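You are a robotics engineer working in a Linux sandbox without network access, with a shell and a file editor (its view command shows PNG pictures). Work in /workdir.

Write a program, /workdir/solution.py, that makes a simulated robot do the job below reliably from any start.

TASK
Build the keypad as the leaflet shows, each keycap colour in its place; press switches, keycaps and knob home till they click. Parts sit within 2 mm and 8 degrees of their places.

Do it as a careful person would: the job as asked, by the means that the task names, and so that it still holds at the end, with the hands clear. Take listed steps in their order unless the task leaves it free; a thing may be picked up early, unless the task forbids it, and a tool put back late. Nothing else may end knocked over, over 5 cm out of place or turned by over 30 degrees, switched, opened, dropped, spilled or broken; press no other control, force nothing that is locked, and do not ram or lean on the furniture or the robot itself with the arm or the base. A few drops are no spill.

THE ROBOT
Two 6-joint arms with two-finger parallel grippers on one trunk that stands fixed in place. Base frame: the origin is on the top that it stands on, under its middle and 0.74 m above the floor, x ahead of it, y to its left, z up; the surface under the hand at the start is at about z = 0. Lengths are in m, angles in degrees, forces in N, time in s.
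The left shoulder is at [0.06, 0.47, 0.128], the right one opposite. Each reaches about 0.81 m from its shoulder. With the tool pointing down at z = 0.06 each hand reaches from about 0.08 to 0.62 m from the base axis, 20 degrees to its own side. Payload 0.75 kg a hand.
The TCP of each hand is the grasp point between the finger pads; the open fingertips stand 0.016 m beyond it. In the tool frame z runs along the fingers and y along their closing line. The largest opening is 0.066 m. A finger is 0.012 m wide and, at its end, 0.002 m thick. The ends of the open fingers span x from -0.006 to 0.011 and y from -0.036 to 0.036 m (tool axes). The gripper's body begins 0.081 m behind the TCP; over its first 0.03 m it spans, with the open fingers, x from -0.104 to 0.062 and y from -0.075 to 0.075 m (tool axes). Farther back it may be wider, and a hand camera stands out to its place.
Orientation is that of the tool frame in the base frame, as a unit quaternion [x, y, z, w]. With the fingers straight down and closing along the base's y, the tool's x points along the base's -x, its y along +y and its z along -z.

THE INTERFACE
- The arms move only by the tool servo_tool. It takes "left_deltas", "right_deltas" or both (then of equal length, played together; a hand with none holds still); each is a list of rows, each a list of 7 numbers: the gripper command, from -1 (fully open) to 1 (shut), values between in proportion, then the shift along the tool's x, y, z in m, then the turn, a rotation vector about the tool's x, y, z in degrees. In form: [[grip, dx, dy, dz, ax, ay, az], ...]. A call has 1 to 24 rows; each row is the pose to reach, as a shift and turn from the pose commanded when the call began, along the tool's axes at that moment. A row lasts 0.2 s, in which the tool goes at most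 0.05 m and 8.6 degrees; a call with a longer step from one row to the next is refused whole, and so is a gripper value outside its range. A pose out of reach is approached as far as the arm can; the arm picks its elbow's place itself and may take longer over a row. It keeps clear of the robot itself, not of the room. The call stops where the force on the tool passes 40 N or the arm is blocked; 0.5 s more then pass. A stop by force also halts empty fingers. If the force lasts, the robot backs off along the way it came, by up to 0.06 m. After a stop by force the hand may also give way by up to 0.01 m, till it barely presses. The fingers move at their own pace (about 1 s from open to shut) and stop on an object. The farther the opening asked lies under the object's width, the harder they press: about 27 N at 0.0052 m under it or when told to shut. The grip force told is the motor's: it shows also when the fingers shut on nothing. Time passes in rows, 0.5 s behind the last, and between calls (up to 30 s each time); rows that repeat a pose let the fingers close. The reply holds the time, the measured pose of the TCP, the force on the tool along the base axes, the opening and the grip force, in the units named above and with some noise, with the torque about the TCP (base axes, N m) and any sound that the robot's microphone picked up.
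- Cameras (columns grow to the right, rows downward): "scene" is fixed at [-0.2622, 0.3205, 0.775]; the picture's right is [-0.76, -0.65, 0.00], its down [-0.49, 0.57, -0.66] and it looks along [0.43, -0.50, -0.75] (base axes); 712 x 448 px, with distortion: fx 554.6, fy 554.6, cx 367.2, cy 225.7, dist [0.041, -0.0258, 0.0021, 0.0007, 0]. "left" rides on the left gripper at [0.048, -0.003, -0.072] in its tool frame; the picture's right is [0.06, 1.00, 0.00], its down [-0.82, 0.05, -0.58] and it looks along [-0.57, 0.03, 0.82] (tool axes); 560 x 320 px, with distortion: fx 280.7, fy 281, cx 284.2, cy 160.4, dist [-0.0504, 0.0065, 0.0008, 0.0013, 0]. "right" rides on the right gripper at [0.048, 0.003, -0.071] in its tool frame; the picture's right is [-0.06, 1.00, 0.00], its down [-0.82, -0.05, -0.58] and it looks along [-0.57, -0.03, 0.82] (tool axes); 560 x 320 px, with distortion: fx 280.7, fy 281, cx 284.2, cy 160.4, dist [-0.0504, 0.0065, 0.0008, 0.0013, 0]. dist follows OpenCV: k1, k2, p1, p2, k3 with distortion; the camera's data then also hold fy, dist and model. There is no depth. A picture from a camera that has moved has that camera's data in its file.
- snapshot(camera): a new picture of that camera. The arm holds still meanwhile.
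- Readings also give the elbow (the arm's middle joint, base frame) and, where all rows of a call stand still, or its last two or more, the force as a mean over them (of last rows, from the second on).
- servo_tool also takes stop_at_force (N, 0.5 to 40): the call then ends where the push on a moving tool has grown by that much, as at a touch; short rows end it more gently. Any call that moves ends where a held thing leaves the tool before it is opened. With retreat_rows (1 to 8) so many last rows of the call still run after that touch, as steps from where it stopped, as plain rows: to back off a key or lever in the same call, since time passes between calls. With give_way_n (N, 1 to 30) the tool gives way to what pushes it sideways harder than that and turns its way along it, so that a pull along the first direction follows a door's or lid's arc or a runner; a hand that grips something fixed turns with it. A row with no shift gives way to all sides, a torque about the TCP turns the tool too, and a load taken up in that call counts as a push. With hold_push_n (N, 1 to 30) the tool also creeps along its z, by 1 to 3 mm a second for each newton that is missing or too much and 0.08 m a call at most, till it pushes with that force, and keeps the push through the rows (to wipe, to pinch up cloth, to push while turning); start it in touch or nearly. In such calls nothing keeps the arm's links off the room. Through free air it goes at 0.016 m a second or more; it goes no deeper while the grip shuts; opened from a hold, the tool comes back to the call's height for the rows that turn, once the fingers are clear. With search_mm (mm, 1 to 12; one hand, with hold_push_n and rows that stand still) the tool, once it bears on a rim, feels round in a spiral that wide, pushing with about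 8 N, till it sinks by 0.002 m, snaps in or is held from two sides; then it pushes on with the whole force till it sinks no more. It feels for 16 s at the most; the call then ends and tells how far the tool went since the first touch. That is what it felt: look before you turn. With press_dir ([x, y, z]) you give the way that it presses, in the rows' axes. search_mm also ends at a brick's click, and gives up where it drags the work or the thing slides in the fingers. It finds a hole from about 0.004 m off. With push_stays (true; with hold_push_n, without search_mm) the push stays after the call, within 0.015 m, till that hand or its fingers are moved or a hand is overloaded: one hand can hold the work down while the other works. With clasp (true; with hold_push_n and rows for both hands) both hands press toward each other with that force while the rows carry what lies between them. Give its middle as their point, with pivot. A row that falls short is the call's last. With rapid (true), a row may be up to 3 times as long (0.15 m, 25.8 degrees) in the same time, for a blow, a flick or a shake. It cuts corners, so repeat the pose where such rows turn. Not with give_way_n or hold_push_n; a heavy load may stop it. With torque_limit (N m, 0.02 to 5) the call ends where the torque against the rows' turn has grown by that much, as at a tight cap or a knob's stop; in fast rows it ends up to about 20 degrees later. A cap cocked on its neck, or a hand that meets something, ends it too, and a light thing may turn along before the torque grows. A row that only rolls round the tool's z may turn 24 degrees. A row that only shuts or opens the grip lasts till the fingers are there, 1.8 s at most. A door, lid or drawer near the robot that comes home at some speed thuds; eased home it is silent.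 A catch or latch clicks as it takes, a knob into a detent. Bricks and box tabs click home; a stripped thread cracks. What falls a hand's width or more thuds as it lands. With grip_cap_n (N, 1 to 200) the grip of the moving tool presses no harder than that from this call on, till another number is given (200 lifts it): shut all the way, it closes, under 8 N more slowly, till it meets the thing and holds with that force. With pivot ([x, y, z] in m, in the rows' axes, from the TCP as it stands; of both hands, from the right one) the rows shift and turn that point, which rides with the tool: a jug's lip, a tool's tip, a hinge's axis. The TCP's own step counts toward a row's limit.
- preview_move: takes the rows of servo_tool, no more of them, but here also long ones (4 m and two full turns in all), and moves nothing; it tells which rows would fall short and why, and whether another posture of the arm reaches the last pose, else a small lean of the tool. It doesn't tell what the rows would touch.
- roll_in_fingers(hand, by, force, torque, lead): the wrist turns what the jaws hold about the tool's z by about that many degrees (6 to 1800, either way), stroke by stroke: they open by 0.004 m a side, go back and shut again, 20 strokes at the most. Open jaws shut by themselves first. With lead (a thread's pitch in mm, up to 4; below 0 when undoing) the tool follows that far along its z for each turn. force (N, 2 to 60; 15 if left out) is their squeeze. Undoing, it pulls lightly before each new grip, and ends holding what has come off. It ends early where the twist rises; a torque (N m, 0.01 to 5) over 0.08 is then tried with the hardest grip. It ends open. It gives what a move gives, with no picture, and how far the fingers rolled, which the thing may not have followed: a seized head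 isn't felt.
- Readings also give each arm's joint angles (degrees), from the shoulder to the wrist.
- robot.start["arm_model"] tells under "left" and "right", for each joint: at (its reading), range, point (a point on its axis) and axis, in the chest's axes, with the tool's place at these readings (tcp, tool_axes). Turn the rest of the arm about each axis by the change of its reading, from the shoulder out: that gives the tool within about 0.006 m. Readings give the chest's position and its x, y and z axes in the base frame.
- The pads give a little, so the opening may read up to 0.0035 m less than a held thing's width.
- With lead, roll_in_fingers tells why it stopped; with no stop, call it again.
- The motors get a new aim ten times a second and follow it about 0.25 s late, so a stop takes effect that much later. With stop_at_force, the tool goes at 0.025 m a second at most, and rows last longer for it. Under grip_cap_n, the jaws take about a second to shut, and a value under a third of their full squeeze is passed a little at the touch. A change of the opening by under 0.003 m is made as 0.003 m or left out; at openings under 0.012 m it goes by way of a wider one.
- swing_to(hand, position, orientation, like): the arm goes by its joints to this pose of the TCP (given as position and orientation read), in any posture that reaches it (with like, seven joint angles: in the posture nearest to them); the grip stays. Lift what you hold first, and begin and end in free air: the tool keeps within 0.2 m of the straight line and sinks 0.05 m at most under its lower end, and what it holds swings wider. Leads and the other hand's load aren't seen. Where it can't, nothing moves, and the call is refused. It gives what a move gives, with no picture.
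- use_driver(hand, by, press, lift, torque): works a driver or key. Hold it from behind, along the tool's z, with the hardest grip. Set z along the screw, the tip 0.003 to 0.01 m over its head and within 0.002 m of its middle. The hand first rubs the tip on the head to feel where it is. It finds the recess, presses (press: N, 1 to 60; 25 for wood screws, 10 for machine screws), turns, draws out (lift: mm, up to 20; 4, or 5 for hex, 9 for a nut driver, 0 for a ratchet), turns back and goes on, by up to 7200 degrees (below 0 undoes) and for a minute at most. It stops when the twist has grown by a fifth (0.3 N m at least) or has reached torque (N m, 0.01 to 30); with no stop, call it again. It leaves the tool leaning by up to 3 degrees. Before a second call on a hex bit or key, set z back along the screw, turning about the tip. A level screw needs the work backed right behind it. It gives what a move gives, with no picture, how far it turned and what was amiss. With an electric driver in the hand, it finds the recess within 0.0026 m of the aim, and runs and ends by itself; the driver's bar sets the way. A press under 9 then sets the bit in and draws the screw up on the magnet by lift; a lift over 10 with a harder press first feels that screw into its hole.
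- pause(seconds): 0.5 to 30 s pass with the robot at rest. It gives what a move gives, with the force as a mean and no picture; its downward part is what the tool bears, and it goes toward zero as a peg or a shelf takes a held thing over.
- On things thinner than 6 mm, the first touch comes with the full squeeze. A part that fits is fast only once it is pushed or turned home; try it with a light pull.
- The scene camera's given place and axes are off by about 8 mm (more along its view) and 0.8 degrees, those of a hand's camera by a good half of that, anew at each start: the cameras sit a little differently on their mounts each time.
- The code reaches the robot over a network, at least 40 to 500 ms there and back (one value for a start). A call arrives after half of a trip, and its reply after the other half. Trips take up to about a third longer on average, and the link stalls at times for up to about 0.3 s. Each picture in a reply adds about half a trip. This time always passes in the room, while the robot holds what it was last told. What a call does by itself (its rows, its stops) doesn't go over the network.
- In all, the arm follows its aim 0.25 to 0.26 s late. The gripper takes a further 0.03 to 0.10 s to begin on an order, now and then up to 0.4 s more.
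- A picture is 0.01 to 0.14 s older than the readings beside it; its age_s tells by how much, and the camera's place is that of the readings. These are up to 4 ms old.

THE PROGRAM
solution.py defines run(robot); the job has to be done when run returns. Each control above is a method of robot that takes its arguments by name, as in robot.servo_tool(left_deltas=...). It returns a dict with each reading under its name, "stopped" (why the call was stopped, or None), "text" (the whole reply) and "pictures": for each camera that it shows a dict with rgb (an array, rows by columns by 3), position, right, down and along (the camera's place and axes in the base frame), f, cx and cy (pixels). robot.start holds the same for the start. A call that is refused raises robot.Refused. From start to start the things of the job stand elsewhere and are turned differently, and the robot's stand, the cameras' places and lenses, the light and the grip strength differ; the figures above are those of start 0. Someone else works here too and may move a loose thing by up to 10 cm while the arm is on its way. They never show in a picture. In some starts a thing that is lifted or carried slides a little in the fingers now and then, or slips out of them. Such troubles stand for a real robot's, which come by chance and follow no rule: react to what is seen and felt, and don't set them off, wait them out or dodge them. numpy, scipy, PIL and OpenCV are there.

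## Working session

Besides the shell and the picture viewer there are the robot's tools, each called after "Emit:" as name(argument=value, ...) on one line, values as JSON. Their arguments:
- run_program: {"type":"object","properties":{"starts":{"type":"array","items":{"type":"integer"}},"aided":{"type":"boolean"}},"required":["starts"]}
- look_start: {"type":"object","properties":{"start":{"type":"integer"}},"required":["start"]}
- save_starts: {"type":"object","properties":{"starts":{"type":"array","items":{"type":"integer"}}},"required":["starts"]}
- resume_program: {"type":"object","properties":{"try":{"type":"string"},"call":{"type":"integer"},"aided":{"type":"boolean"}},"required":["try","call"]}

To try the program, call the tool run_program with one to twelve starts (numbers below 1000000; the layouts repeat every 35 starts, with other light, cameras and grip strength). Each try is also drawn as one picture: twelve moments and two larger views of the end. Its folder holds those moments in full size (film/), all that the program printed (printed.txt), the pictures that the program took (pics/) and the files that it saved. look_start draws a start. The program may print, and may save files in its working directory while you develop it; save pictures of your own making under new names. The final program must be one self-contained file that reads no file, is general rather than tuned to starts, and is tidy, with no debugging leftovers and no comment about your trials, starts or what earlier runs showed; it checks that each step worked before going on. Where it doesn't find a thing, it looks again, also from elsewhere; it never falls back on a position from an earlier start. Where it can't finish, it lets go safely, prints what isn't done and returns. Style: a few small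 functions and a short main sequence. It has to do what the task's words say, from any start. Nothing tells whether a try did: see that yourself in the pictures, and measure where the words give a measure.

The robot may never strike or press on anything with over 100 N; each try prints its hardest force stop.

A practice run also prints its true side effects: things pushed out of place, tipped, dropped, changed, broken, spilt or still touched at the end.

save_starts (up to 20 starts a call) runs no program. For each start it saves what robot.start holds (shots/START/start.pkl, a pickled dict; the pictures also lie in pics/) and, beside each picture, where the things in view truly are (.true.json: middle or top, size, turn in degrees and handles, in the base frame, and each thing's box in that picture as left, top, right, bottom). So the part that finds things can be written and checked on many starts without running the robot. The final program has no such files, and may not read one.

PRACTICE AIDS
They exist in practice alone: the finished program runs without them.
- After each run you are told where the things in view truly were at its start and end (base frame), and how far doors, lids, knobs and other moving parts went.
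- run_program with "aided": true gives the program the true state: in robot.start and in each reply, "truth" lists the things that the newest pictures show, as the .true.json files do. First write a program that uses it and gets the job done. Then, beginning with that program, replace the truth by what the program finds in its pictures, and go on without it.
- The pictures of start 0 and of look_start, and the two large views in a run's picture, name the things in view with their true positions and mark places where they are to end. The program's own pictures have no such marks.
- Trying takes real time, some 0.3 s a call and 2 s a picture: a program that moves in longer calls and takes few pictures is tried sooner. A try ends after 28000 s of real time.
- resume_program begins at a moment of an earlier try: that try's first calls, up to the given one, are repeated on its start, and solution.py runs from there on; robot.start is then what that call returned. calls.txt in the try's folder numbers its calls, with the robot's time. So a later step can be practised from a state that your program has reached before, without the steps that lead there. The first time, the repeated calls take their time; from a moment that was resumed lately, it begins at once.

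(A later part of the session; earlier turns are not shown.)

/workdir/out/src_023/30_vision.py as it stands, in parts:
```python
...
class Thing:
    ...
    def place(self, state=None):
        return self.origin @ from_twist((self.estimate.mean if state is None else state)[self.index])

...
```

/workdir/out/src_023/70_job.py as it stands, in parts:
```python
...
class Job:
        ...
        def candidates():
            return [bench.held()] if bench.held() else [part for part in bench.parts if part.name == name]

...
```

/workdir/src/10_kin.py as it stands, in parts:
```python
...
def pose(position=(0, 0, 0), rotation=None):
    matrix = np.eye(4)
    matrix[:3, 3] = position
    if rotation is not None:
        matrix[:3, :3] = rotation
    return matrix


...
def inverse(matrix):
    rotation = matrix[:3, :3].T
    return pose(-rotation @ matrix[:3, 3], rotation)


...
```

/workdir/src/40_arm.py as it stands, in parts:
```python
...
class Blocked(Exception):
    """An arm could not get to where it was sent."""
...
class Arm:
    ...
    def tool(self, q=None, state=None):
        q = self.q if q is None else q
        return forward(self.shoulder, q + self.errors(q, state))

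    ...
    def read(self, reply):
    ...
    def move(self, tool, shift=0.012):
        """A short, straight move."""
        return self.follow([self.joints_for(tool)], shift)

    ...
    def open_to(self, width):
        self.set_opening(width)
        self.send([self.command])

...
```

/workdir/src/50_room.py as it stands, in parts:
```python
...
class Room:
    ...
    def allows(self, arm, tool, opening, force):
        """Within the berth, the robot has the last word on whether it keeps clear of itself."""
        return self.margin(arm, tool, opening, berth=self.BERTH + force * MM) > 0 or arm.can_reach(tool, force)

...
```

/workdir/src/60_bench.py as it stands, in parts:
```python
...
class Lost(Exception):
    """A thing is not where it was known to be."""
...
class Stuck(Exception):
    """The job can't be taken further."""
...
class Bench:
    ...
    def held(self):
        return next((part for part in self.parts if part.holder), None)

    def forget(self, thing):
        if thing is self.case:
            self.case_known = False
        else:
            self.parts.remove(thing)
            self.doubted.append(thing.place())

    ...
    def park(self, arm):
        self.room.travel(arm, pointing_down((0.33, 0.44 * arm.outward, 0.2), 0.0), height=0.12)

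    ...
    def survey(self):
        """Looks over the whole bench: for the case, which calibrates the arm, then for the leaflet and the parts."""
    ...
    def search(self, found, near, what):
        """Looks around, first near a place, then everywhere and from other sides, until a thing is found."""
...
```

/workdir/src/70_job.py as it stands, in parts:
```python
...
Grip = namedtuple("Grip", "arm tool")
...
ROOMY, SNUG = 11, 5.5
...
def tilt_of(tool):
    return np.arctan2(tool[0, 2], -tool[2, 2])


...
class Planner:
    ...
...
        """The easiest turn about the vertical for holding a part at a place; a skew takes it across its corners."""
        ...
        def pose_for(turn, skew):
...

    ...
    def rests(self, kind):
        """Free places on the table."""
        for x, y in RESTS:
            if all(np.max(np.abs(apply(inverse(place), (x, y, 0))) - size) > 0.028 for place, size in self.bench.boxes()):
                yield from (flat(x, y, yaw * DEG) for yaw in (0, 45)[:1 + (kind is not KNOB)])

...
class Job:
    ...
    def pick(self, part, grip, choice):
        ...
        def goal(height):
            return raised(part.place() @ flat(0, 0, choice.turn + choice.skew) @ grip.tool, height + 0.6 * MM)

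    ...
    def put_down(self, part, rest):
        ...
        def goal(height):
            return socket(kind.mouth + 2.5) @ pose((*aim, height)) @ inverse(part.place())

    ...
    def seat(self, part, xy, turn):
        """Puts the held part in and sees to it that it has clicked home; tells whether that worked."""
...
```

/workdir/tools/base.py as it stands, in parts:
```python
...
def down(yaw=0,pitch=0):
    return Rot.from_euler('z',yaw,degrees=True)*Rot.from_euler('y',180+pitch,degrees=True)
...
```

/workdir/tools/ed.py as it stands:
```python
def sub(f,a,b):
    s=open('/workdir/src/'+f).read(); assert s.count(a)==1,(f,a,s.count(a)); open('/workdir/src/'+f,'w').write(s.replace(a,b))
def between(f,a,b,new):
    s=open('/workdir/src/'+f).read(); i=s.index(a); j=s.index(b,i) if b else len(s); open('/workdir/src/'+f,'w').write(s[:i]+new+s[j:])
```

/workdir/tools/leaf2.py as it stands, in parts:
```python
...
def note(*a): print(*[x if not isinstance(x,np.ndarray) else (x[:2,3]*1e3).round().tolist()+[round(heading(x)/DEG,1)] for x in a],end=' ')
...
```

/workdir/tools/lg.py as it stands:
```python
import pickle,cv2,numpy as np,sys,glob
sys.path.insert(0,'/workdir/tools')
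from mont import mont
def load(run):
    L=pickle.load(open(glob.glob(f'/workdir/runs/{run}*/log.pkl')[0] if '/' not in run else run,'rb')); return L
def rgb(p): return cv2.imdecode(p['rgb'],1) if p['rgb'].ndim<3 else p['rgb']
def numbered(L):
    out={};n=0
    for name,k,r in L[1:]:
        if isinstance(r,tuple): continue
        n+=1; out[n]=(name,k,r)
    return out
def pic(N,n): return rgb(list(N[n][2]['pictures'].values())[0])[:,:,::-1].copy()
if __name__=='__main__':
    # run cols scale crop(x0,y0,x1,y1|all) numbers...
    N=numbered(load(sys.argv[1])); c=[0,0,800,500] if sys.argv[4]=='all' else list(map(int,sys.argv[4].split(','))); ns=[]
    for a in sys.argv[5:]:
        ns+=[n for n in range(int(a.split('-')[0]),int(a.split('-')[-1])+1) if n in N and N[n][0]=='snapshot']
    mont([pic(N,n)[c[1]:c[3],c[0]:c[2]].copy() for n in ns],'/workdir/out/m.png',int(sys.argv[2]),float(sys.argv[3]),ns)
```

```bash
cd /workdir && cat src/70_job.py; cat tools/build.sh tools/dev.py tools/common.py tools/skip.py
```

```text
# ---------------------------------------------------------------- planning

# A grip is an arm and its tool's pose in the frame of the part.
Grip = namedtuple("Grip", "arm tool")
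Choice = namedtuple("Choice", "cost turn skew")
Plan = namedtuple("Plan", "part grip take rest seat")
ROOMY, SNUG = 11, 5.5
TILTS = np.array([0, -8, 8, -15, 15, -22, 22, -29, 29, -35, 36, 43]) * DEG
SKEWS = np.array([-34, -25, -13, 13, 25, 34]) * DEG
RESTS = sorted(((x, y) for x in np.arange(0.19, 0.4, 0.04) for y in np.arange(-0.3, 0.11, 0.04)),
               key=lambda xy: np.hypot(xy[0] - 0.28, xy[1] + 0.12))


def grasp(kind, tilt):
    return tips_at((0, 0, (kind.grip + max(0, 5.5 * abs(np.sin(tilt)) - 1.5)) * MM), 0.0, tilt)


def tilt_of(tool):
    return np.arctan2(tool[0, 2], -tool[2, 2])


def opening(kind, play, skew=0.0):
    return (kind.width * (np.cos(skew) + abs(np.sin(skew))) + play) * MM


class Planner:
    def __init__(self, bench):
        self.bench, self.room = bench, bench.room

    def choose(self, grip, kind, place, but=None, skews=(0.0,), play=ROOMY):
        """The easiest turn about the vertical for holding a part at a place; a skew takes it across its corners."""
        boxes, tilt = [box for box in self.bench.boxes(but) if distance_between(box[0], place) < 0.22], tilt_of(grip.tool)

        def pose_for(turn, skew):
            return grip.arm, place @ flat(0, 0, turn + skew) @ grip.tool, opening(kind, play, skew)

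        choices = sorted(Choice(self.room.strain(*pose_for(turn, skew), boxes) + 2 * tilt ** 2 + max(0, tilt) + 3 * skew ** 2, turn, skew)
                         for turn in np.arange(kind.turns) * 2 * np.pi / kind.turns for skew in skews)
        possible = (choice for choice in choices[:5] if choice.cost < np.inf and self.room.allows(*pose_for(*choice[1:])))
        return next(possible, Choice(np.inf, 0.0, 0.0))

    def choose_seat(self, grip, kind, xy):
        """Likewise for a socket; where nothing else will do, the fingers go into the gap between two seated parts."""
        place = self.bench.case.place() @ in_case(xy, min(kind.home + 3, kind.entered))
        choice = self.choose(grip, kind, place, play=SNUG)
        if choice.cost < np.inf:
            return choice
        choice = self.choose(grip, kind, place, play=1.5)
        return choice._replace(cost=choice.cost + 2)

    def takes(self, parts, grips, skews):
        """Ways to get one of these parts into a hand, by their grips: cost, part and choice."""
        ways = [[(self.choose(grip, part.kind, part.place(), part, skews), part) for part in parts] for grip in grips]
        return [min(((choice.cost + 0.3 / part.trust + 0.4 * (grip.arm is not self.bench.arm), part, choice) for choice, part in way),
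                    key=lambda take: take[0]) for grip, way in zip(grips, ways)]

    def rests(self, kind):
        """Free places on the table."""
        for x, y in RESTS:
            if all(np.max(np.abs(apply(inverse(place), (x, y, 0))) - size) > 0.028 for place, size in self.bench.boxes()):
                yield from (flat(x, y, yaw * DEG) for yaw in (0, 45)[:1 + (kind is not KNOB)])

    def plan(self, parts, xy, straight=True):
        """Which part to take and how, and where to rest it for another grip if it can't go straight in."""
        kind, held = parts[0].kind, self.bench.held()
        grips = [Grip(arm, grasp(kind, tilt)) for arm in self.bench.arms for tilt in TILTS]
        if held:
            takes = [(np.inf, None, None)] * len(grips) + [(0.0, held, None)]
            grips.append(Grip(held.holder, inverse(held.place())))
        else:
            takes = self.takes(parts, grips, (0.0,))
            if min(take[0] for take in takes) == np.inf and kind is not KNOB:
                takes, straight = self.takes(parts, grips, SKEWS), False
        taking = np.array([take[0] for take in takes])
        seats = [self.choose_seat(grip, kind, xy) for grip in grips]
        seating = np.array([seat.cost for seat in seats])
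        costs, best_rest, least = taking + (seating if straight else np.inf), None, taking.min() + seating.min()
        for rest in self.rests(kind):
            if costs.min() <= least + 2.5:
                break
            resting = np.array([self.choose(grip, kind, rest).cost for grip in grips])
            by_rest = taking + resting + (resting + seating)[:2 * len(TILTS)].min() + 1.5
            least += 0.1
            if by_rest.min() < costs.min():
                costs, best_rest = by_rest, rest
        if costs.min() == np.inf:
            raise Stuck("the " + parts[0].name + " or its place is out of reach")
        grip, (_, part, choice) = grips[costs.argmin()], takes[costs.argmin()]
        note("PLAN", part.name, grip.arm.side, tilt_of(grip.tool) / DEG, costs.min(), best_rest, choice and choice.skew / DEG)
        return Plan(part, grip, choice, best_rest, seats[costs.argmin()])


# ---------------------------------------------------------------- the job

HOVER = 47 * MM


class Job:
    def __init__(self, robot):
        self.bench = Bench(robot)
        self.room, self.case, self.planner = self.bench.room, self.bench.case, Planner(self.bench)
        self.last_seen = np.array([0.25, -0.15])

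    def line_up(self, arm, goal, within, weights=(1, 1, 0)):
        """Comes down to goal(0) until the fingertips land that near to it; gives how much too high they are."""
        lead = np.zeros(3)
        for attempt in range(6):
            arm.move(pose(lead) @ goal(5.5 * MM), 0.004)
            arm.move(pose(lead) @ goal(0), 0.0015)
            miss = apply(arm.tool(), TIPS) - apply(goal(0), TIPS)
            note("line", miss / MM)
            if np.linalg.norm(miss * weights) < within * (1 + 0.15 * attempt):
                break
            lead -= 0.2 * miss * weights
        return miss[2]

    def recognise(self, part):
        """What a close look says the part is; None if it is not seen."""
        shot = self.bench.look()
        fit = part.observe(shot, tries=30)
        note("confirm", fit and fit.support, fit and fit.twist[:3] / MM, fit and part_name(shot, fit.view, part.kind))
        return fit and part_name(shot, fit.view, part.kind)

    def pick(self, part, grip, choice):
        self.bench.use(grip.arm)
        arm, width = grip.arm, opening(part.kind, ROOMY, choice.skew)

        def goal(height):
            return raised(part.place() @ flat(0, 0, choice.turn + choice.skew) @ grip.tool, height + 0.6 * MM)

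        arm.set_opening(width + 0.008)
        self.room.travel(arm, lifted(goal(0), 0.05))
        names = [self.recognise(part)]
        arm.set_opening(width)
        if names[0]:
            arm.move(goal(0.02))
        elif self.bench.study(part, 0.15, 1):
            self.room.travel(arm, goal(0.02))
        else:
            raise Lost(part)
        if part.name not in names + [self.recognise(part)]:
            raise Lost(part)
        self.line_up(arm, goal, 1.5 * MM, (1, 1, 1))
        arm.shut(GENTLE)
        note("grasp", inverse(goal(-0.6 * MM)) @ arm.tool(), arm.width * 1000)
        self.take_up(part, grip, choice.skew)
        arm.move(raised(arm.tool(), 0.02))
        self.bench.look()

    def take_up(self, part, grip, skew=0.0):
        """From now on the part rides with the fingers, which have shut on it and turned it square to themselves."""
        hold = inverse(grip.tool)
        hold[[0, 2], 3] = (inverse(grip.arm.tool()) @ part.place())[[0, 2], 3]
        part.put(hold @ flat(0, 0, -skew / 2), part.TAKEN + spread(2, 0, 0, 17) * abs(skew) / SKEWS[-1], grip.arm)

    def let_go(self, part, place, play):
        arm = part.holder
        arm.relax()
        arm.open_to(opening(part.kind, play))
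        part.put(place, spread(2, 0.2, 0.1, 4))
        arm.move(raised(arm.tool(), 0.028))

    def put_down(self, part, rest):
        arm = part.holder
        place = rest @ flat(0, 0, self.planner.choose(Grip(arm, inverse(part.place())), part.kind, rest).turn)
        self.room.travel(arm, raised(place @ inverse(part.place()), 0.03))
        self.bench.look()
        arm.move(raised(place @ inverse(part.place()), 0.006))
        arm.lower((arm.tool() @ part.place())[2, 3])
        note("rest", arm.tool() @ part.place(), arm.force)
        self.let_go(part, levelled(arm.tool() @ part.place()), ROOMY)

    def insert(self, part, socket):
        """Sets the held part into its socket and presses it as far as the grip allows; tells whether it went in."""
        arm, kind, clicks, aim = part.holder, part.kind, part.holder.clicks, np.zeros(2)

        def goal(height):
            return socket(kind.mouth + 2.5) @ pose((*aim, height)) @ inverse(part.place())

        def foot():
            """In mm, how far off the middle and how high the part's foot is, and whether it is seen to stand upright."""
            self.bench.look_at_case()
            place = inverse(socket(0)) @ arm.tool() @ part.place()
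            return place[:2, 3] / MM, place[2, 3] / MM, part.hold_known and place[2, 2] > np.cos(7 * DEG)

        self.room.travel(arm, goal(HOVER - (kind.mouth + 2.5) * MM))
        foot()
        arm.squeeze = FIRM
        for _ in range(5):
            if self.room.margin(arm, goal(0), arm.width, berth=0) < -0.004:
                break
            arm.move(goal(5.5 * MM), 0.006)
            foot()
            arm.lower(self.line_up(arm, goal, kind.within * MM) + (kind.mouth + 2.5 - kind.entered) * MM)
            miss, depth, upright = foot()
            note("down", np.r_[miss, depth], arm.force, arm.clicks - clicks, upright)
            if arm.clicks == clicks and upright and (depth < kind.entered or np.hypot(*miss) < kind.within + 0.3):
                arm.press()
                miss, depth, upright = foot()
                note("pressed", arm.clicks - clicks, np.r_[miss, depth], upright)
            if arm.clicks > clicks or upright and (depth < kind.entered + 0.2 or kind is CAP and np.hypot(*miss) < 0.6):
                return True
            arm.relax()
            aim = 0.5 * aim - 0.35 * np.clip(miss, -1, 1) * MM
        arm.move(lifted(arm.tool(), CRUISE))
        return False

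    def tap(self, part, grip, socket):
        """Presses a part home with the tips of the shut fingers."""
        arm, clicks, tilt = grip.arm, grip.arm.clicks, tilt_of(grip.tool)

        def goal(height):
            above = socket(part.kind.home + part.kind.top + 3.5) @ tips_at((0, 0, height), 0.0, tilt)
            return above @ pose((-np.sign(tilt + 0.1) * 2.5 * MM, 0, 0))

        self.bench.look_at_case()
        arm.open_to(0)
        arm.lower(self.line_up(arm, goal, 1 * MM) + 2.5 * MM)
        if arm.clicks == clicks:
            arm.press()
        note("tapped", arm.clicks - clicks, inverse(goal(-2.5 * MM)) @ arm.tool())
        arm.relax()
        arm.move(raised(arm.tool(), 0.02))
        arm.open_to(opening(part.kind, SNUG))

    def comes_away(self, part, grip, socket):
        """Tries a part with a light pull: the fingers slide off one that is fast, and lift one that is not."""
        arm = grip.arm
        part.put(socket(part.kind.home + 0.5), spread(1, 1.5, 2, 3))
        if not part.observe(self.bench.look_at_case(), 0.55):
            raise Lost(part)
        self.line_up(arm, lambda height: raised(socket(part.kind.home + 1) @ grip.tool, height), 1.2 * MM, (1, 1, 1))
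        arm.shut(LIGHT)
        gripped = arm.width
        self.take_up(part, grip)
        with suppress(Slipped):
            arm.move(raised(arm.tool(), 0.02), 0.002)
        note("pulled", gripped * 1000, arm.width * 1000, arm.upset)
        if gripped < (part.kind.width - 4) * MM:
            raise Lost(part)
        return not arm.upset and arm.width > gripped - 2 * MM

    def seat(self, part, xy, turn):
        """Puts the held part in and sees to it that it has clicked home; tells whether that worked."""
        arm, clicks = part.holder, part.holder.clicks

        def socket(height):
            return self.case.place() @ in_case(xy, height, turn)

        if not self.insert(part, socket):
            return False
        grip = Grip(arm, grasp(part.kind, tilt_of(inverse(socket(0)) @ arm.tool())))
        self.let_go(part, socket(part.kind.home), SNUG)
        if arm.clicks == clicks:
            self.tap(part, grip, socket)
        if arm.clicks == clicks:
            if self.comes_away(part, grip, socket):
                return False
            arm.open_to(opening(part.kind, SNUG))
        self.bench.add_seated(part, xy)
        note("SEATED", part.name, arm.clicks - clicks)
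        return True

    def fit_part(self, name, xy):
        """One step of the leaflet: finds, takes and seats a part, and starts anew where something is not as expected."""
        bench, straight = self.bench, True
        for _ in range(14):
            try:
                bench.arm.squeeze = GENTLE
                bench.search(lambda: bench.case_known, self.case.place()[:2, 3], "the keypad case")
                bench.search(lambda: bench.candidates(name), self.last_seen, "the " + name)
                if not bench.held() and bench.arm.width > 0.04:
                    bench.arm.open_to(0.03)
                plan = self.planner.plan(bench.candidates(name), xy, straight)
                if not plan.part.holder:
                    self.last_seen = plan.part.place()[:2, 3]
                    self.pick(plan.part, plan.grip, plan.take)
                if plan.rest is not None:
                    self.put_down(plan.part, plan.rest)
                elif self.seat(plan.part, xy, plan.seat.turn):
                    return
                straight = plan.rest is not None
            except Lost as lost:
                note("LOST", getattr(lost.thing, "name", "case"))
                bench.forget(lost.thing)
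                straight = True
            except Slipped:
                note("SLIPPED", bench.held() and bench.held().name, bench.arm.tool())
                self.last_seen = bench.arm.tool()[:2, 3]
                if bench.held():
                    bench.forget(bench.held())
            except Blocked:
                note("BLOCKED")
        raise Stuck("the " + name + " would not go in")


def run(robot):
    job, done = Job(robot), 0
    try:
        job.bench.survey()
        for name, xy in STEPS:
            job.fit_part(name, xy)
            done += 1
    except Stuck as reason:
        print("Stopped:", reason, "- not done:", ", ".join(name for name, _ in STEPS[done:]))
    job.bench.park(job.bench.arm)
#!/bin/bash
# usage: build.sh [dev tail]
cd /workdir
if [ -z "$1" ]; then cat src/*.py > solution.py; else cat src/*.py tools/dev.py "$@" > solution.py; fi
python -c "import ast;ast.parse(open('solution.py').read())" && wc -l solution.py


# ================================================================ development harness
import pickle, time
np.set_printoptions(suppress=True, linewidth=200, precision=2)
class Logged:
    def __init__(s, robot):
        s._r = robot; s.start = robot.start; s.Refused = robot.Refused; s.log = [('start', {}, robot.start)]; s.truth = {}; s.now = 0; s.n = 0
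    def __getattr__(s, name):
        def call(**k):
            try: r = getattr(s._r, name)(**k)
            except s.Refused as e:
                s.log.append((name, k, ('refused', str(e)))); raise
            s.n += 1; s.now = r.get('time_s', s.now)
            c = dict(r); c['pictures'] = {n: dict(p, rgb=cv2.imencode('.png', p['rgb'])[1]) for n, p in r.get('pictures', {}).items()}
            s.log.append((name, k, c)); s.last = r
            return r
        return call
    def dump(s): pickle.dump(s.log, open('log.pkl', 'wb'))
def extra(reply):
    skip = ('time_s', 'left_', 'right_', 'chest', 'left joints', 'right joints', 'hardest press', 'stops so far')
    return ' | '.join(l for l in reply['text'].split('\n') if l and not l.startswith(skip))
def show(m): return '%s rpy %s' % ((m[:3, 3] * 1e3).round(2), Rotation.from_matrix(m[:3, :3]).as_euler('xyz', degrees=True).round(2))
def overlay(shot, items, name=None, s=2):
    im = cv2.resize(shot.image[:, :, ::-1].astype(np.uint8), None, fx=s, fy=s, interpolation=cv2.INTER_CUBIC)
    for c in cv2.findContours(cv2.resize(shot.clear, None, fx=s, fy=s, interpolation=cv2.INTER_NEAREST), cv2.RETR_LIST, cv2.CHAIN_APPROX_NONE)[0]: cv2.polylines(im, [c], True, (255, 0, 255), 1)
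    for shape, view in items:
        p, n, seen = shot.trace(shape, view); seen &= shot.shows(p)
        for u in p[seen]: cv2.circle(im, tuple(np.round(((u + .5) * s - .5) * 16).astype(int).tolist()), 12, (0, 255, 0), -1, cv2.LINE_AA, 4)
    if name: cv2.imwrite(name, im)
    return im
ROBOT = None
def note(*items):
    def f(a):
        if isinstance(a, np.ndarray) and a.shape == (4, 4): return show(a)
        if isinstance(a, (float, np.floating)): return '%.2f' % a
        return str(a)
    print('%4d %6.1f' % (ROBOT.n, ROBOT.now), *map(f, items))
_run = run
def run(robot):
    global ROBOT
    ROBOT = robot = Logged(robot)
    try: _run(robot)
    finally: robot.dump(); print('.' * 2600)
def run(robot):
    job, missing = Job(robot), []
    job.bench.survey()
    for name, xy in STEPS:
        if xy in missing: continue
        try: job.fit_part(name, xy)
        except Stuck as reason:
            note("STUCK", reason); missing.append(xy)
            if job.bench.held(): break
    job.bench.park(job.bench.arm)
```

```bash
cd /workdir && cat tools/ed.py tools/plans.py tools/sum.py; ls runs | tail -20; cat shots/29/pics/*scene*.true.json 2>/dev/null | head -c 1500; ls shots/29 shots/29/pics
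```

```text
def sub(f,a,b):
    s=open('/workdir/src/'+f).read(); assert s.count(a)==1,(f,a,s.count(a)); open('/workdir/src/'+f,'w').write(s.replace(a,b))
def between(f,a,b,new):
    s=open('/workdir/src/'+f).read(); i=s.index(a); j=s.index(b,i) if b else len(s); open('/workdir/src/'+f,'w').write(s[:i]+new+s[j:])
# feasibility of every part and seat in every layout, from the truth
import sys,pickle,json,time; sys.path.insert(0,'/workdir/tools')
from lg import *
exec(''.join(open(f).read() for f in sorted(glob.glob('/workdir/src/*.py'))))
def note(*a): pass
class RB: pass
ASK=[0]
def can(s,tool): ASK[0]+=1; return job.room.margin(s,tool,.028,berth=.004)>0 
Arm.can_reach=can
def things(s):
    out={}
    for f in glob.glob(f'/workdir/shots/{s}/pics/*.true.json'):
        for t in json.load(open(f))['things']: out[(t['name'],tuple(t['centre']))]=t
    return list(out.values())
KIND=lambda n: SWITCH if n=='switch' else KNOB if n=='knob' else CAP
for st in map(int,sys.argv[1:]):
    r=RB(); r.start=pickle.load(open(f'/workdir/shots/{st}/start.pkl','rb')); job=Job(r); b=job.bench; T=things(st); b.room.leaflets[0]=(flat(.6,0,0),.2); t0=time.time(); ASK[0]=0
    if st in (1,22,24,29,30,12,14): b.room.wall=-.65
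    for t in T:
        P=flat(*t['centre'][:2],t['yaw']*DEG)
        if t['name']=='keypad case': b.case.put(P,np.zeros(6))
        if t['name']=='keypad leaflet': b.room.leaflets[0]=(P@flat(0,0,np.pi/2)@pose((-.0965,0,0)),.214)
        for name,_ in STEPS[5:]:
            if name in t['name']: b.parts.append(Part(b.estimate,name,KIND(name),P,3))
    out=[]
    for name,xy in STEPS:
        for k in range(3):
            c=[p for p in b.parts if p.name==name]
            if not c: out.append('?'); b.seated.append((Part(b.estimate,name,KIND(name),np.eye(4),3),xy)); break
            try: p,g,ch,rest,_=job.planner.plan(c,xy)
            except Stuck: out.append('STUCK(%s)'%name); b.seated.append((c[0],xy)); break
            b.arm=g.arm; out.append('%s%d%s%s'%(g.arm.side[0].upper().replace('R',''),round(tilt_of(g.tool)/DEG),'k%d'%round(ch.skew/DEG) if ch.skew else '','>' if rest is not None else ''))
            if rest is None: b.parts.remove(p); b.seated.append((p,xy)); break
            p.put(rest,np.zeros(6))
    print(st,' '.join(out),'%.0fs'%(time.time()-t0),ASK[0],flush=True)
# compact summary of runs
import sys,glob,re
for run in sys.argv[1:]:
  for d in sorted(glob.glob(f'/workdir/runs/{run}*') if '_' not in run else glob.glob(f'/workdir/runs/{run}')):
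    out=[];cur=''
    for l in open(d+'/printed.txt'):
        w=l.split()
        if len(w)<3 or not w[0].isdigit():
            if l.strip('.\n '): out.append(cur); cur=''; out.append(l.strip()[:150])
            continue
        k=w[2]
        if k=='PLAN':
            m=re.search(r'PLAN (.*) (right|left) (\S+) (\S+) (\S+)',l); cur+=' <%s %s%s%d%s'%(w[0],m[1][:3],'' if m[2]=='right' else 'L',float(m[3]),'' if m[5]=='None' else '>')
        elif k=='line': cur+="'"
        elif k=='down': cur+='d'
        elif k=='pressed': cur+='p'
        elif k=='tapped': cur+='T'
        elif k=='pulled': cur+='U'
        elif k=='SLID': cur+='s'
        elif k=='SEATED': cur+='=%s'%w[-1]
        elif k=='study': cur+='o' if w[3]!='None' else 'x'
        elif k=='hold' and w[3]=='None': cur+='?'
        elif k=='found': cur+='+'
        elif k.isupper(): cur+=' %s(%s@%s)'%(k,' '.join(w[3:5]),w[0])
    print(d.split('/')[-1],' '.join(out),cur)
022_start5
023_start0
023_start12
023_start13
023_start14
023_start5
023_start6
023_start8
023_start9
024_start14
025_start14
026_start5
027_start13
027_start17
027_start26
027_start29
027_start6
027_start8
028_start29
029_start29
{"time_s": 0.0, "things": [{"name": "keypad case", "centre": [0.037, -0.291, 0.016], "size": [0.132, 0.078, 0.032], "yaw": -110.0, "tilt": 0, "foot_top_z": [0.0, 0.032], "box": [421, 277, 514, 319]}, {"name": "key switch", "centre": [0.269, 0.086, 0.008], "size": [0.016, 0.016, 0.015], "yaw": -176.0, "tilt": 0, "foot_top_z": [0.0, 0.015], "box": [183, 328, 199, 341]}, {"name": "red keycap", "centre": [0.324, -0.192, 0.005], "size": [0.018, 0.018, 0.01], "yaw": -68.0, "tilt": 0, "foot_top_z": [0.0, 0.01], "box": [300, 268, 313, 277]}, {"name": "key switch", "centre": [0.2, -0.176, 0.008], "size": [0.016, 0.016, 0.015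], "yaw": -59.0, "tilt": 0, "foot_top_z": [0.0, 0.015], "box": [343, 287, 353, 297]}, {"name": "yellow keycap", "centre": [0.225, -0.115, 0.005], "size": [0.018, 0.018, 0.01], "yaw": -23.0, "tilt": 0, "foot_top_z": [0.0, 0.01], "box": [305, 295, 319, 305]}, {"name": "key switch", "centre": [0.285, -0.084, 0.008], "size": [0.016, 0.016, 0.015], "yaw": -44.0, "tilt": 0, "foot_top_z": [0.0, 0.015], "box": [269, 290, 279, 300]}, {"name": "green keycap", "centre": [0.315, -0.348, 0.005], "size": [0.018, 0.018, 0.01], "yaw": -40.0, "tilt": 0, "foot_top_z": [0.0, 0.01], "box": [361, 247, 370, 255]}, {"name": "key switch", "centre": [0.231, 0.059, 0.008], "size": [0.016, 0.016, 0.015], "yaw": 123.0, "tilt": 0, "foot_top_z": [0.0, 0.015], "box": [214, 329, 228, 342]}, {"name": "blue keycap", "centre": [0.337, -0.289, 0.005], "size": [0.018, 0.018, 0.01], "yaw": 62.0, "tilt"shots/29:
pics
start.pkl

shots/29/pics:
000_left.json
000_left.png
000_left.true.json
000_right.json
000_right.png
000_right.true.json
000_scene.json
000_scene.png
000_scene.true.json
```

```bash
cd /workdir && cat > /tmp/e.py <<'EOF'
exec(open('tools/ed.py').read())
sub('70_job.py','''    def choose(self, grip, kind, place, but=None, skews=(0.0,), play=ROOMY):''','''    def choose(self, grip, kind, place, but=None, skews=(0.0,), play=ROOMY, force=0):''')
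sub('70_job.py','''self.room.allows(*pose_for(*choice[1:])))''','''self.room.allows(*pose_for(*choice[1:]), force))''')
sub('70_job.py','''choice = self.choose(grip, kind, place, play=SNUG)''','''choice = self.choose(grip, kind, place, play=SNUG, force=20)''')
sub('70_job.py','''choice = self.choose(grip, kind, place, play=1.5)''','''choice = self.choose(grip, kind, place, play=1.5, force=20)''')
sub('70_job.py','''            arm.move(pose(lead) @ goal(5.5 * MM), 0.004)
            arm.move(pose(lead) @ goal(0), 0.0015)
''','''            if not (arm.move(pose(lead) @ goal(5.5 * MM), 0.004) and arm.move(pose(lead) @ goal(0), 0.0015)):
                raise Blocked()
''')
EOF
python /tmp/e.py; sed -i 's/def can(s,tool):.*/def can(s,tool,force): ASK[0]+=1; return job.room.margin(s,tool,.028,berth=.004+force*MM*.3)>0/' tools/plans.py
python - <<'EOF'
import json,glob
for s in range(35):
    T={}
    for f in glob.glob(f'/workdir/shots/{s}/pics/*.true.json'):
        for t in json.load(open(f))['things']: T[(t['name'],tuple(t['centre']))]=t
    c=[t for t in T.values() if t['name']=='keypad case']
    print(s,[(t['centre'][:2],t['yaw']) for t in c], len(T))
EOF
python tools/sum.py 027_start29; cat runs/028_start29/printed.txt | head -60; cat runs/029_start29/printed.txt | head -60
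```

```text
0 [([0.204, 0.176], -168.0)] 16
1 [([0.198, -0.243], -177.0)] 16
2 [([0.276, -0.111], -88.0)] 16
3 [([0.288, -0.032], -32.0)] 16
4 [([0.245, -0.143], -174.0)] 16
5 [([0.25, -0.167], 83.0)] 16
6 [([0.374, 0.036], 178.0)] 16
7 [([0.23, -0.033], 24.0)] 16
8 [([0.27, -0.119], 11.0)] 16
9 [([0.172, -0.239], 81.0)] 16
10 [([0.276, -0.117], 20.0)] 16
11 [([0.337, -0.03], -98.0)] 16
12 [([0.404, -0.307], 102.0)] 16
13 [([0.215, -0.334], -36.0)] 16
14 [([0.203, -0.093], -88.0)] 16
15 [([0.388, -0.211], 96.0)] 16
16 [([0.372, -0.15], 142.0)] 16
17 [([0.25, -0.077], 120.0)] 16
18 [([0.301, -0.055], 99.0)] 16
19 [([0.288, -0.123], 84.0)] 16
20 [([0.216, -0.04], 109.0)] 16
21 [([0.311, 0.009], -92.0)] 16
22 [([0.161, 0.005], -161.0)] 16
23 [([0.149, -0.255], -19.0)] 16
24 [([0.289, -0.065], 179.0)] 16
25 [([0.065, -0.159], -2.0)] 16
26 [([0.307, -0.191], -81.0)] 16
27 [([0.323, -0.204], -13.0)] 16
28 [([0.179, 0.04], 156.0)] 16
29 [([0.037, -0.291], -110.0)] 16
30 [([0.167, -0.322], -29.0)] 16
31 [([0.281, -0.107], -127.0)] 16
32 [([0.134, -0.007], -119.0)] 16
33 [([0.143, -0.233], 26.0)] 16
34 [([0.328, -0.227], -90.0)] 16
go [0, 0, 0.01] 2 1.4 [0.2635, 0.0853, 0.0509] None []
  pre [0, -0.06, 0] every row is in reach
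go [0, -0.06, 0] 12 3.5 [0.2638, 0.0293, 0.0578] None []
  pre [0, 0, 0] every row is in reach
go [0, 0, 0] 2 1.5 [0.2637, 0.0289, 0.0579] None []
go [0, 0.01, 0] 1 1.0 [0.2663, 0.036, 0.067] None []
go [0, 0, 0] 2 1.2 [0.2666, 0.0365, 0.0675] None []
go [0, 0.02, 0] 4 1.7 [0.2663, 0.0573, 0.0766] None []
go [0, -0.06, 0] 2 1.2 [0.2633, 0.0002, 0.0594] None []
  pre [0, 0, 0] every row is in reach
go [0, 0, 0] 2 1.5 [0.2625, -0.0018, 0.059] None []
go [0, 0.01, 0] 2 1.2 [0.265, 0.0061, 0.0678] None []
go [0, 0.04, 0] 1 1.0 [0.2659, 0.0461, 0.0755] None []
go [0, 0, 0] 2 1.3 [0.2655, 0.048, 0.0758] None []
go [0, 0, 0.01] 2 1.2 [0.0686, -0.2862, 0.0713] None []
  pre [0, -0.06, 0] every row is in reach
go [0, -0.06, 0] 12 3.5 [0.0693, -0.3435, 0.0725] None []
  pre [0, 0, 0] every row is in reach
go [0, 0, 0] 2 1.6 [0.0693, -0.344, 0.0724] None []
go [0, 0.01, 0] 1 1.1 [0.0689, -0.3431, 0.0727] stopped in row 1 (right hand): the arm was blocked (upper arm on something outside); the commanded pose is now the measured one []
go [0, 0, 0] 2 1.2 [0.0692, -0.3435, 0.0725] None []
go [0, 0.02, 0] 4 1.7 [0.0674, -0.3264, 0.0726] None []
go [0, -0.06, 0] 2 1.0 [0.069, -0.3403, 0.0726] None ["arm can: row 1 (row 1: the arm would meet the robot's body; short by 0.011 m and 0.0 degrees)"]
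  pre [0, 0, 0] every row is in reach
go [0, 0, 0] 2 1.5 [0.0688, -0.3408, 0.0727] None []
go [0, 0.01, 0] 2 1.2 [0.067, -0.3347, 0.0718] None []
go [0, 0.04, 0] 1 1.0 [0.0677, -0.2959, 0.0709] None []
go [0, 0, 0] 2 1.2 [0.0678, -0.2944, 0.0705] None []
```

```bash
cd /workdir && python - <<'EOF'
import pickle
s=pickle.load(open('shots/29/start.pkl','rb'))
for side in ('right','left'):
    m=s['arm_model'][side]
    print(m if not isinstance(m,dict) else {k:v for k,v in m.items()})
EOF
python tools/plans.py 29 25 8 23 30 33
```

```text
{'at': [12.38, -9.69, 0.0, 80.9, -0.11, 109.22, 12.26], 'range': [[-175.0, 175.0], [-104.0, 70.0], [0.0, 0.0], [2.0, 178.0], [-175.0, 175.0], [-105.0, 126.0], [-175.0, 175.0]], 'point': [[0.06, -0.47, -0.048], [0.06, -0.47, 0.0], [0.06, -0.47, 0.0], [0.068, -0.4682, 0.3058], [0.2529, -0.4276, 0.3702], [0.3454, -0.4073, 0.4024], [0.3447, -0.4077, 0.2977]], 'axis': [[0.0, 0.0, 1.0], [-0.2144, 0.9767, 0.0], [0.0, 0.0, 0.0], [-0.2144, 0.9767, 0.0], [0.9247, 0.203, 0.3221], [-0.2138, 0.9769, -0.0019], [-0.0069, -0.0034, -1.0]], 'slides': [False, False, False, False, False, False, False], 'tcp': [0.3441, -0.408, 0.2027], 'tool_axes': [[-1.0, -0.0007, 0.0061], [-0.0007, 1.0, -0.0034], [-0.0061, -0.0034, -1.0]]}
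{'at': [63.91, 41.74, 0.0, 28.46, 0.0, 110.65, 63.8], 'range': [[-175.0, 175.0], [-104.0, 70.0], [0.0, 0.0], [2.0, 178.0], [-175.0, 175.0], [-105.0, 126.0], [-175.0, 175.0]], 'point': [[0.06, 0.47, -0.048], [0.06, 0.47, 0.0], [0.06, 0.47, 0.0], [0.1674, 0.2507, 0.1842], [0.2501, 0.0817, 0.252], [0.2915, -0.0028, 0.2858], [0.2908, -0.0014, 0.1811]], 'axis': [[0.0, 0.0, -1.0], [0.8981, 0.4398, 0.0], [0.0, 0.0, 0.0], [0.8981, 0.4398, 0.0], [-0.4138, 0.845, -0.3387], [0.8981, 0.4398, 0.0], [0.0066, -0.0133, 0.9999]], 'slides': [False, False, False, False, False, False, False], 'tcp': [0.2903, -0.0001, 0.0861], 'tool_axes': [[-1.0, 0.0011, 0.0058], [0.0012, 0.9999, 0.0133], [-0.0058, 0.0133, -0.9999]]}
29 -15 -15 -22 -22 -29 L-15> -29 -15 STUCK(yellow keycap) STUCK(green keycap) -22 STUCK(white keycap) STUCK(purple keycap) -29 2s 53
25 -35 -29 -22 -35 -29 -22 -35 -29 -22 -35 -35 -22 -8 2s 3
8 0 0 0 0 0 0 0 0 0 -29k34> 0 0 -22 0 3s 5
23 -8 0 0 -8 -8 -15 -8 0 -22 -15 0 0 0 2s 9
30 0 0 0 0 -22 -29 0 0 0 0 0 0 0 2s 67
33 -15 -8 0 -8 -8 22 -15 -8 0 -8 0 0 0 2s 6
```

View /workdir/shots/29/pics/000_scene.png

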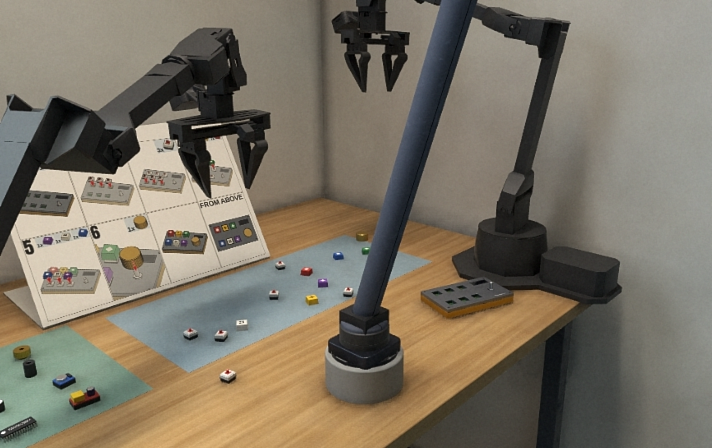

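```bash
cd /workdir && cat > /tmp/e.py <<'EOF'
exec(open('tools/ed.py').read())
sub('70_job.py','''        self.bench, self.room = bench, bench.room

    def choose''','''        self.bench, self.room = bench, bench.room
        self.failures = []

    def choose''')
sub('70_job.py','''        choice = self.choose(grip, kind, place, play=SNUG, force=20)
        if choice.cost < np.inf:
            return choice
        choice = self.choose(grip, kind, place, play=1.5, force=20)
        return choice._replace(cost=choice.cost + 2)
''','''        extra = 1.5 * sum(arm is grip.arm and abs(tilt_of(tool) - tilt_of(grip.tool)) < 5 * DEG for arm, tool in self.failures)
        choice = self.choose(grip, kind, place, play=SNUG, force=20)
        if choice.cost == np.inf:
            choice, extra = self.choose(grip, kind, place, play=1.5, force=20), extra + 2
        return choice._replace(cost=choice.cost + extra)
''')
sub('70_job.py','''        taking = np.array([take[0] for take in takes])
''','''        taking = np.array([take[0] for take in takes])
        if taking.min() == np.inf:
            raise Lost(parts[0])
''')
sub('70_job.py','''raise Stuck("the " + parts[0].name + " or its place is out of reach")''','''raise Stuck("the place of the " + parts[0].name + " is out of reach")''')
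between('70_job.py','''    def fit_part(self, name, xy):''',None,'''    def attempt(self, name, xy, straight):
        """Finds and takes a part, then seats or rests it. Tells whether it is seated, and whether it is still in the hand."""
        bench = self.bench
        bench.arm.squeeze = GENTLE
        bench.search(lambda: bench.case_known, self.case.place()[:2, 3], "the keypad case")
        bench.search(lambda: bench.candidates(name), self.last_seen, "the " + name)
        if not bench.held() and bench.arm.width > 0.04:
            bench.arm.open_to(0.03)
        plan = self.planner.plan(bench.candidates(name), xy, straight)
        if not plan.part.holder:
            self.last_seen = plan.part.place()[:2, 3]
            self.pick(plan.part, plan.grip, plan.take)
        if plan.rest is not None:
            self.put_down(plan.part, plan.rest)
            return False
        self.planner.failures.append(plan.grip)
        return self.seat(plan.part, xy, plan.seat.turn)

    def fit_part(self, name, xy):
        """One step of the leaflet, begun anew wherever something is not as expected."""
        bench, straight = self.bench, True
        self.planner.failures.clear()
        for _ in range(14):
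            try:
                if self.attempt(name, xy, straight):
                    return
                straight = not bench.held()
            except Lost as lost:
                note("LOST", getattr(lost.thing, "name", "case"))
                bench.forget(lost.thing)
                straight = True
            except Slipped:
                note("SLIPPED", bench.held() and bench.held().name, bench.arm.tool())
                self.last_seen, straight = bench.arm.tool()[:2, 3], True
                if bench.held():
                    bench.forget(bench.held())
            except Blocked:
                note("BLOCKED")
        raise Stuck("the " + name + " would not go in")

    def withdraw(self):
        """Puts down whatever is still in the hand, and takes the hand clear of the bench."""
        part = self.bench.held()
        if part:
            with suppress(*MISHAPS):
                self.put_down(part, self.planner.rest_for(part))
        with suppress(*MISHAPS):
            self.bench.park(self.bench.arm)


def run(robot):
    job, done = Job(robot), 0
    try:
        job.bench.survey()
        for name, xy in STEPS:
            job.fit_part(name, xy)
            done += 1
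    except (*MISHAPS, robot.Refused) as reason:
        print("Stopped:", repr(reason), "- not done:", ", ".join(name for name, _ in STEPS[done:]))
    job.withdraw()
''')
sub('70_job.py','''    def plan(self, parts, xy, straight=True):''','''    def rest_for(self, part):
        """The first free place on which the held part can be put down."""
        grip = Grip(part.holder, inverse(part.place()))
        for rest in self.rests(part.kind):
            if self.choose(grip, part.kind, rest).cost < np.inf:
                return rest
        raise Stuck("there is no room for the " + part.name)

    def plan(self, parts, xy, straight=True):''')
sub('70_job.py','''HOVER = 47 * MM
''','''HOVER = 47 * MM
MISHAPS = (Blocked, Slipped, Lost, Stuck)
''')
sub('70_job.py','''"""Finds and takes a part, then seats or rests it. Tells whether it is seated, and whether it is still in the hand."""''','''"""Finds and takes a part, then seats it or rests it for another grip; tells whether it is seated."""''')
EOF
python /tmp/e.py; cat > tools/skip.py <<'EOF'
def run(robot):
    job, missing = Job(robot), []
    job.bench.survey()
    for name, xy in STEPS:
        if xy in missing: continue
        try: job.fit_part(name, xy)
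        except Stuck as reason:
            note("STUCK", reason); missing.append(xy)
            if job.bench.held(): job.withdraw()
    job.withdraw()
EOF
tools/build.sh tools/skip.py tools/common.py; cat tools/mock.py | head -70; cat tools/common.py | tail -8
```

```text
1593 solution.py
# smoke test: ideal arm, vision always agrees
import sys,os,pickle,json,glob,numpy as np; sys.path.insert(0,'/workdir/tools')
st=int(sys.argv[1]); start=pickle.load(open(f'/workdir/shots/{st}/start.pkl','rb'))
T=json.load(open(glob.glob(f'/workdir/shots/{st}/pics/*scene.true.json')[0]))['things']
os.chdir('/workdir/out/replay'); g={'__name__':'sol'}; exec(compile(open('/workdir/solution.py').read(),'/workdir/solution.py','exec'),g); globals().update(g)
class R:
    class Refused(Exception): pass
    def __init__(s):
        s.start=start; s.t=0; s.T={k:pose(start[k+'_position'],Rotation.from_quat(start[k+'_orientation']).as_matrix()) for k in('left','right')}; s.w={'left':.066,'right':.066}
        s.M={k:inverse(s.T[k])@camera_pose(start['pictures'][k]) for k in s.T}
    def rep(s,text=''):
        r={'time_s':s.t,'text':text,'stopped':None,'pictures':{},'truth':T}
        for k,t in s.T.items():
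            q=backward(np.array([.06,.47 if k=='left' else -.47,.128]),t)
            r.update({k+'_position':t[:3,3],k+'_orientation':Rotation.from_matrix(t[:3,:3]).as_quat(),k+'_joint angles':np.insert(np.degrees(q),2,0),k+'_gripper_width':max(s.w[k],.0155),k+'_wrist_force':[0,0,0],k+'_finger_force':0})
        return r
    def servo_tool(s,**k):
        for side in s.T:
            if side+'_deltas' in k:
                rows=np.array(k[side+'_deltas']); assert 1<=len(rows)<=24; P=[np.eye(4)]+[from_twist(np.r_[r[1:4],np.radians(r[4:])]) for r in rows]
                for a,b in zip(P,P[1:]): d=to_twist(inverse(a)@b); assert np.linalg.norm(d[:3])<=.05 and np.linalg.norm(d[3:])<=8.6*DEG,d
                s.T[side]=s.T[side]@P[-1]; s.w[side]=(1-rows[-1,0])*.033; s.t+=.2*len(rows)+.7
        return s.rep('heard: snap' if np.random.rand()<.2 else '')
    def swing_to(s,hand,position,orientation,**k): s.T[hand]=pose(position,Rotation.from_quat(orientation).as_matrix()); s.t+=2; return s.rep()
    def snapshot(s,camera):
        r=s.rep(); p=dict(start['pictures'][camera]); s.t+=.3
        if camera in s.T: c=s.T[camera]@s.M[camera]; p.update(position=c[:3,3],right=c[:3,0],down=c[:3,1],along=c[:3,2])
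        r['pictures']={camera:p}; return r
class F: support=1.;matched=99;twist=np.zeros(6)
def obs(s,shot,*a,**k): s.expected_in(shot); return F
g['Thing'].observe=obs
g['run'](R())
_run = run
def run(robot):
    global ROBOT
    ROBOT = robot = Logged(robot)
    try: _run(robot)
    finally: robot.dump(); print('.' * 2600)
```

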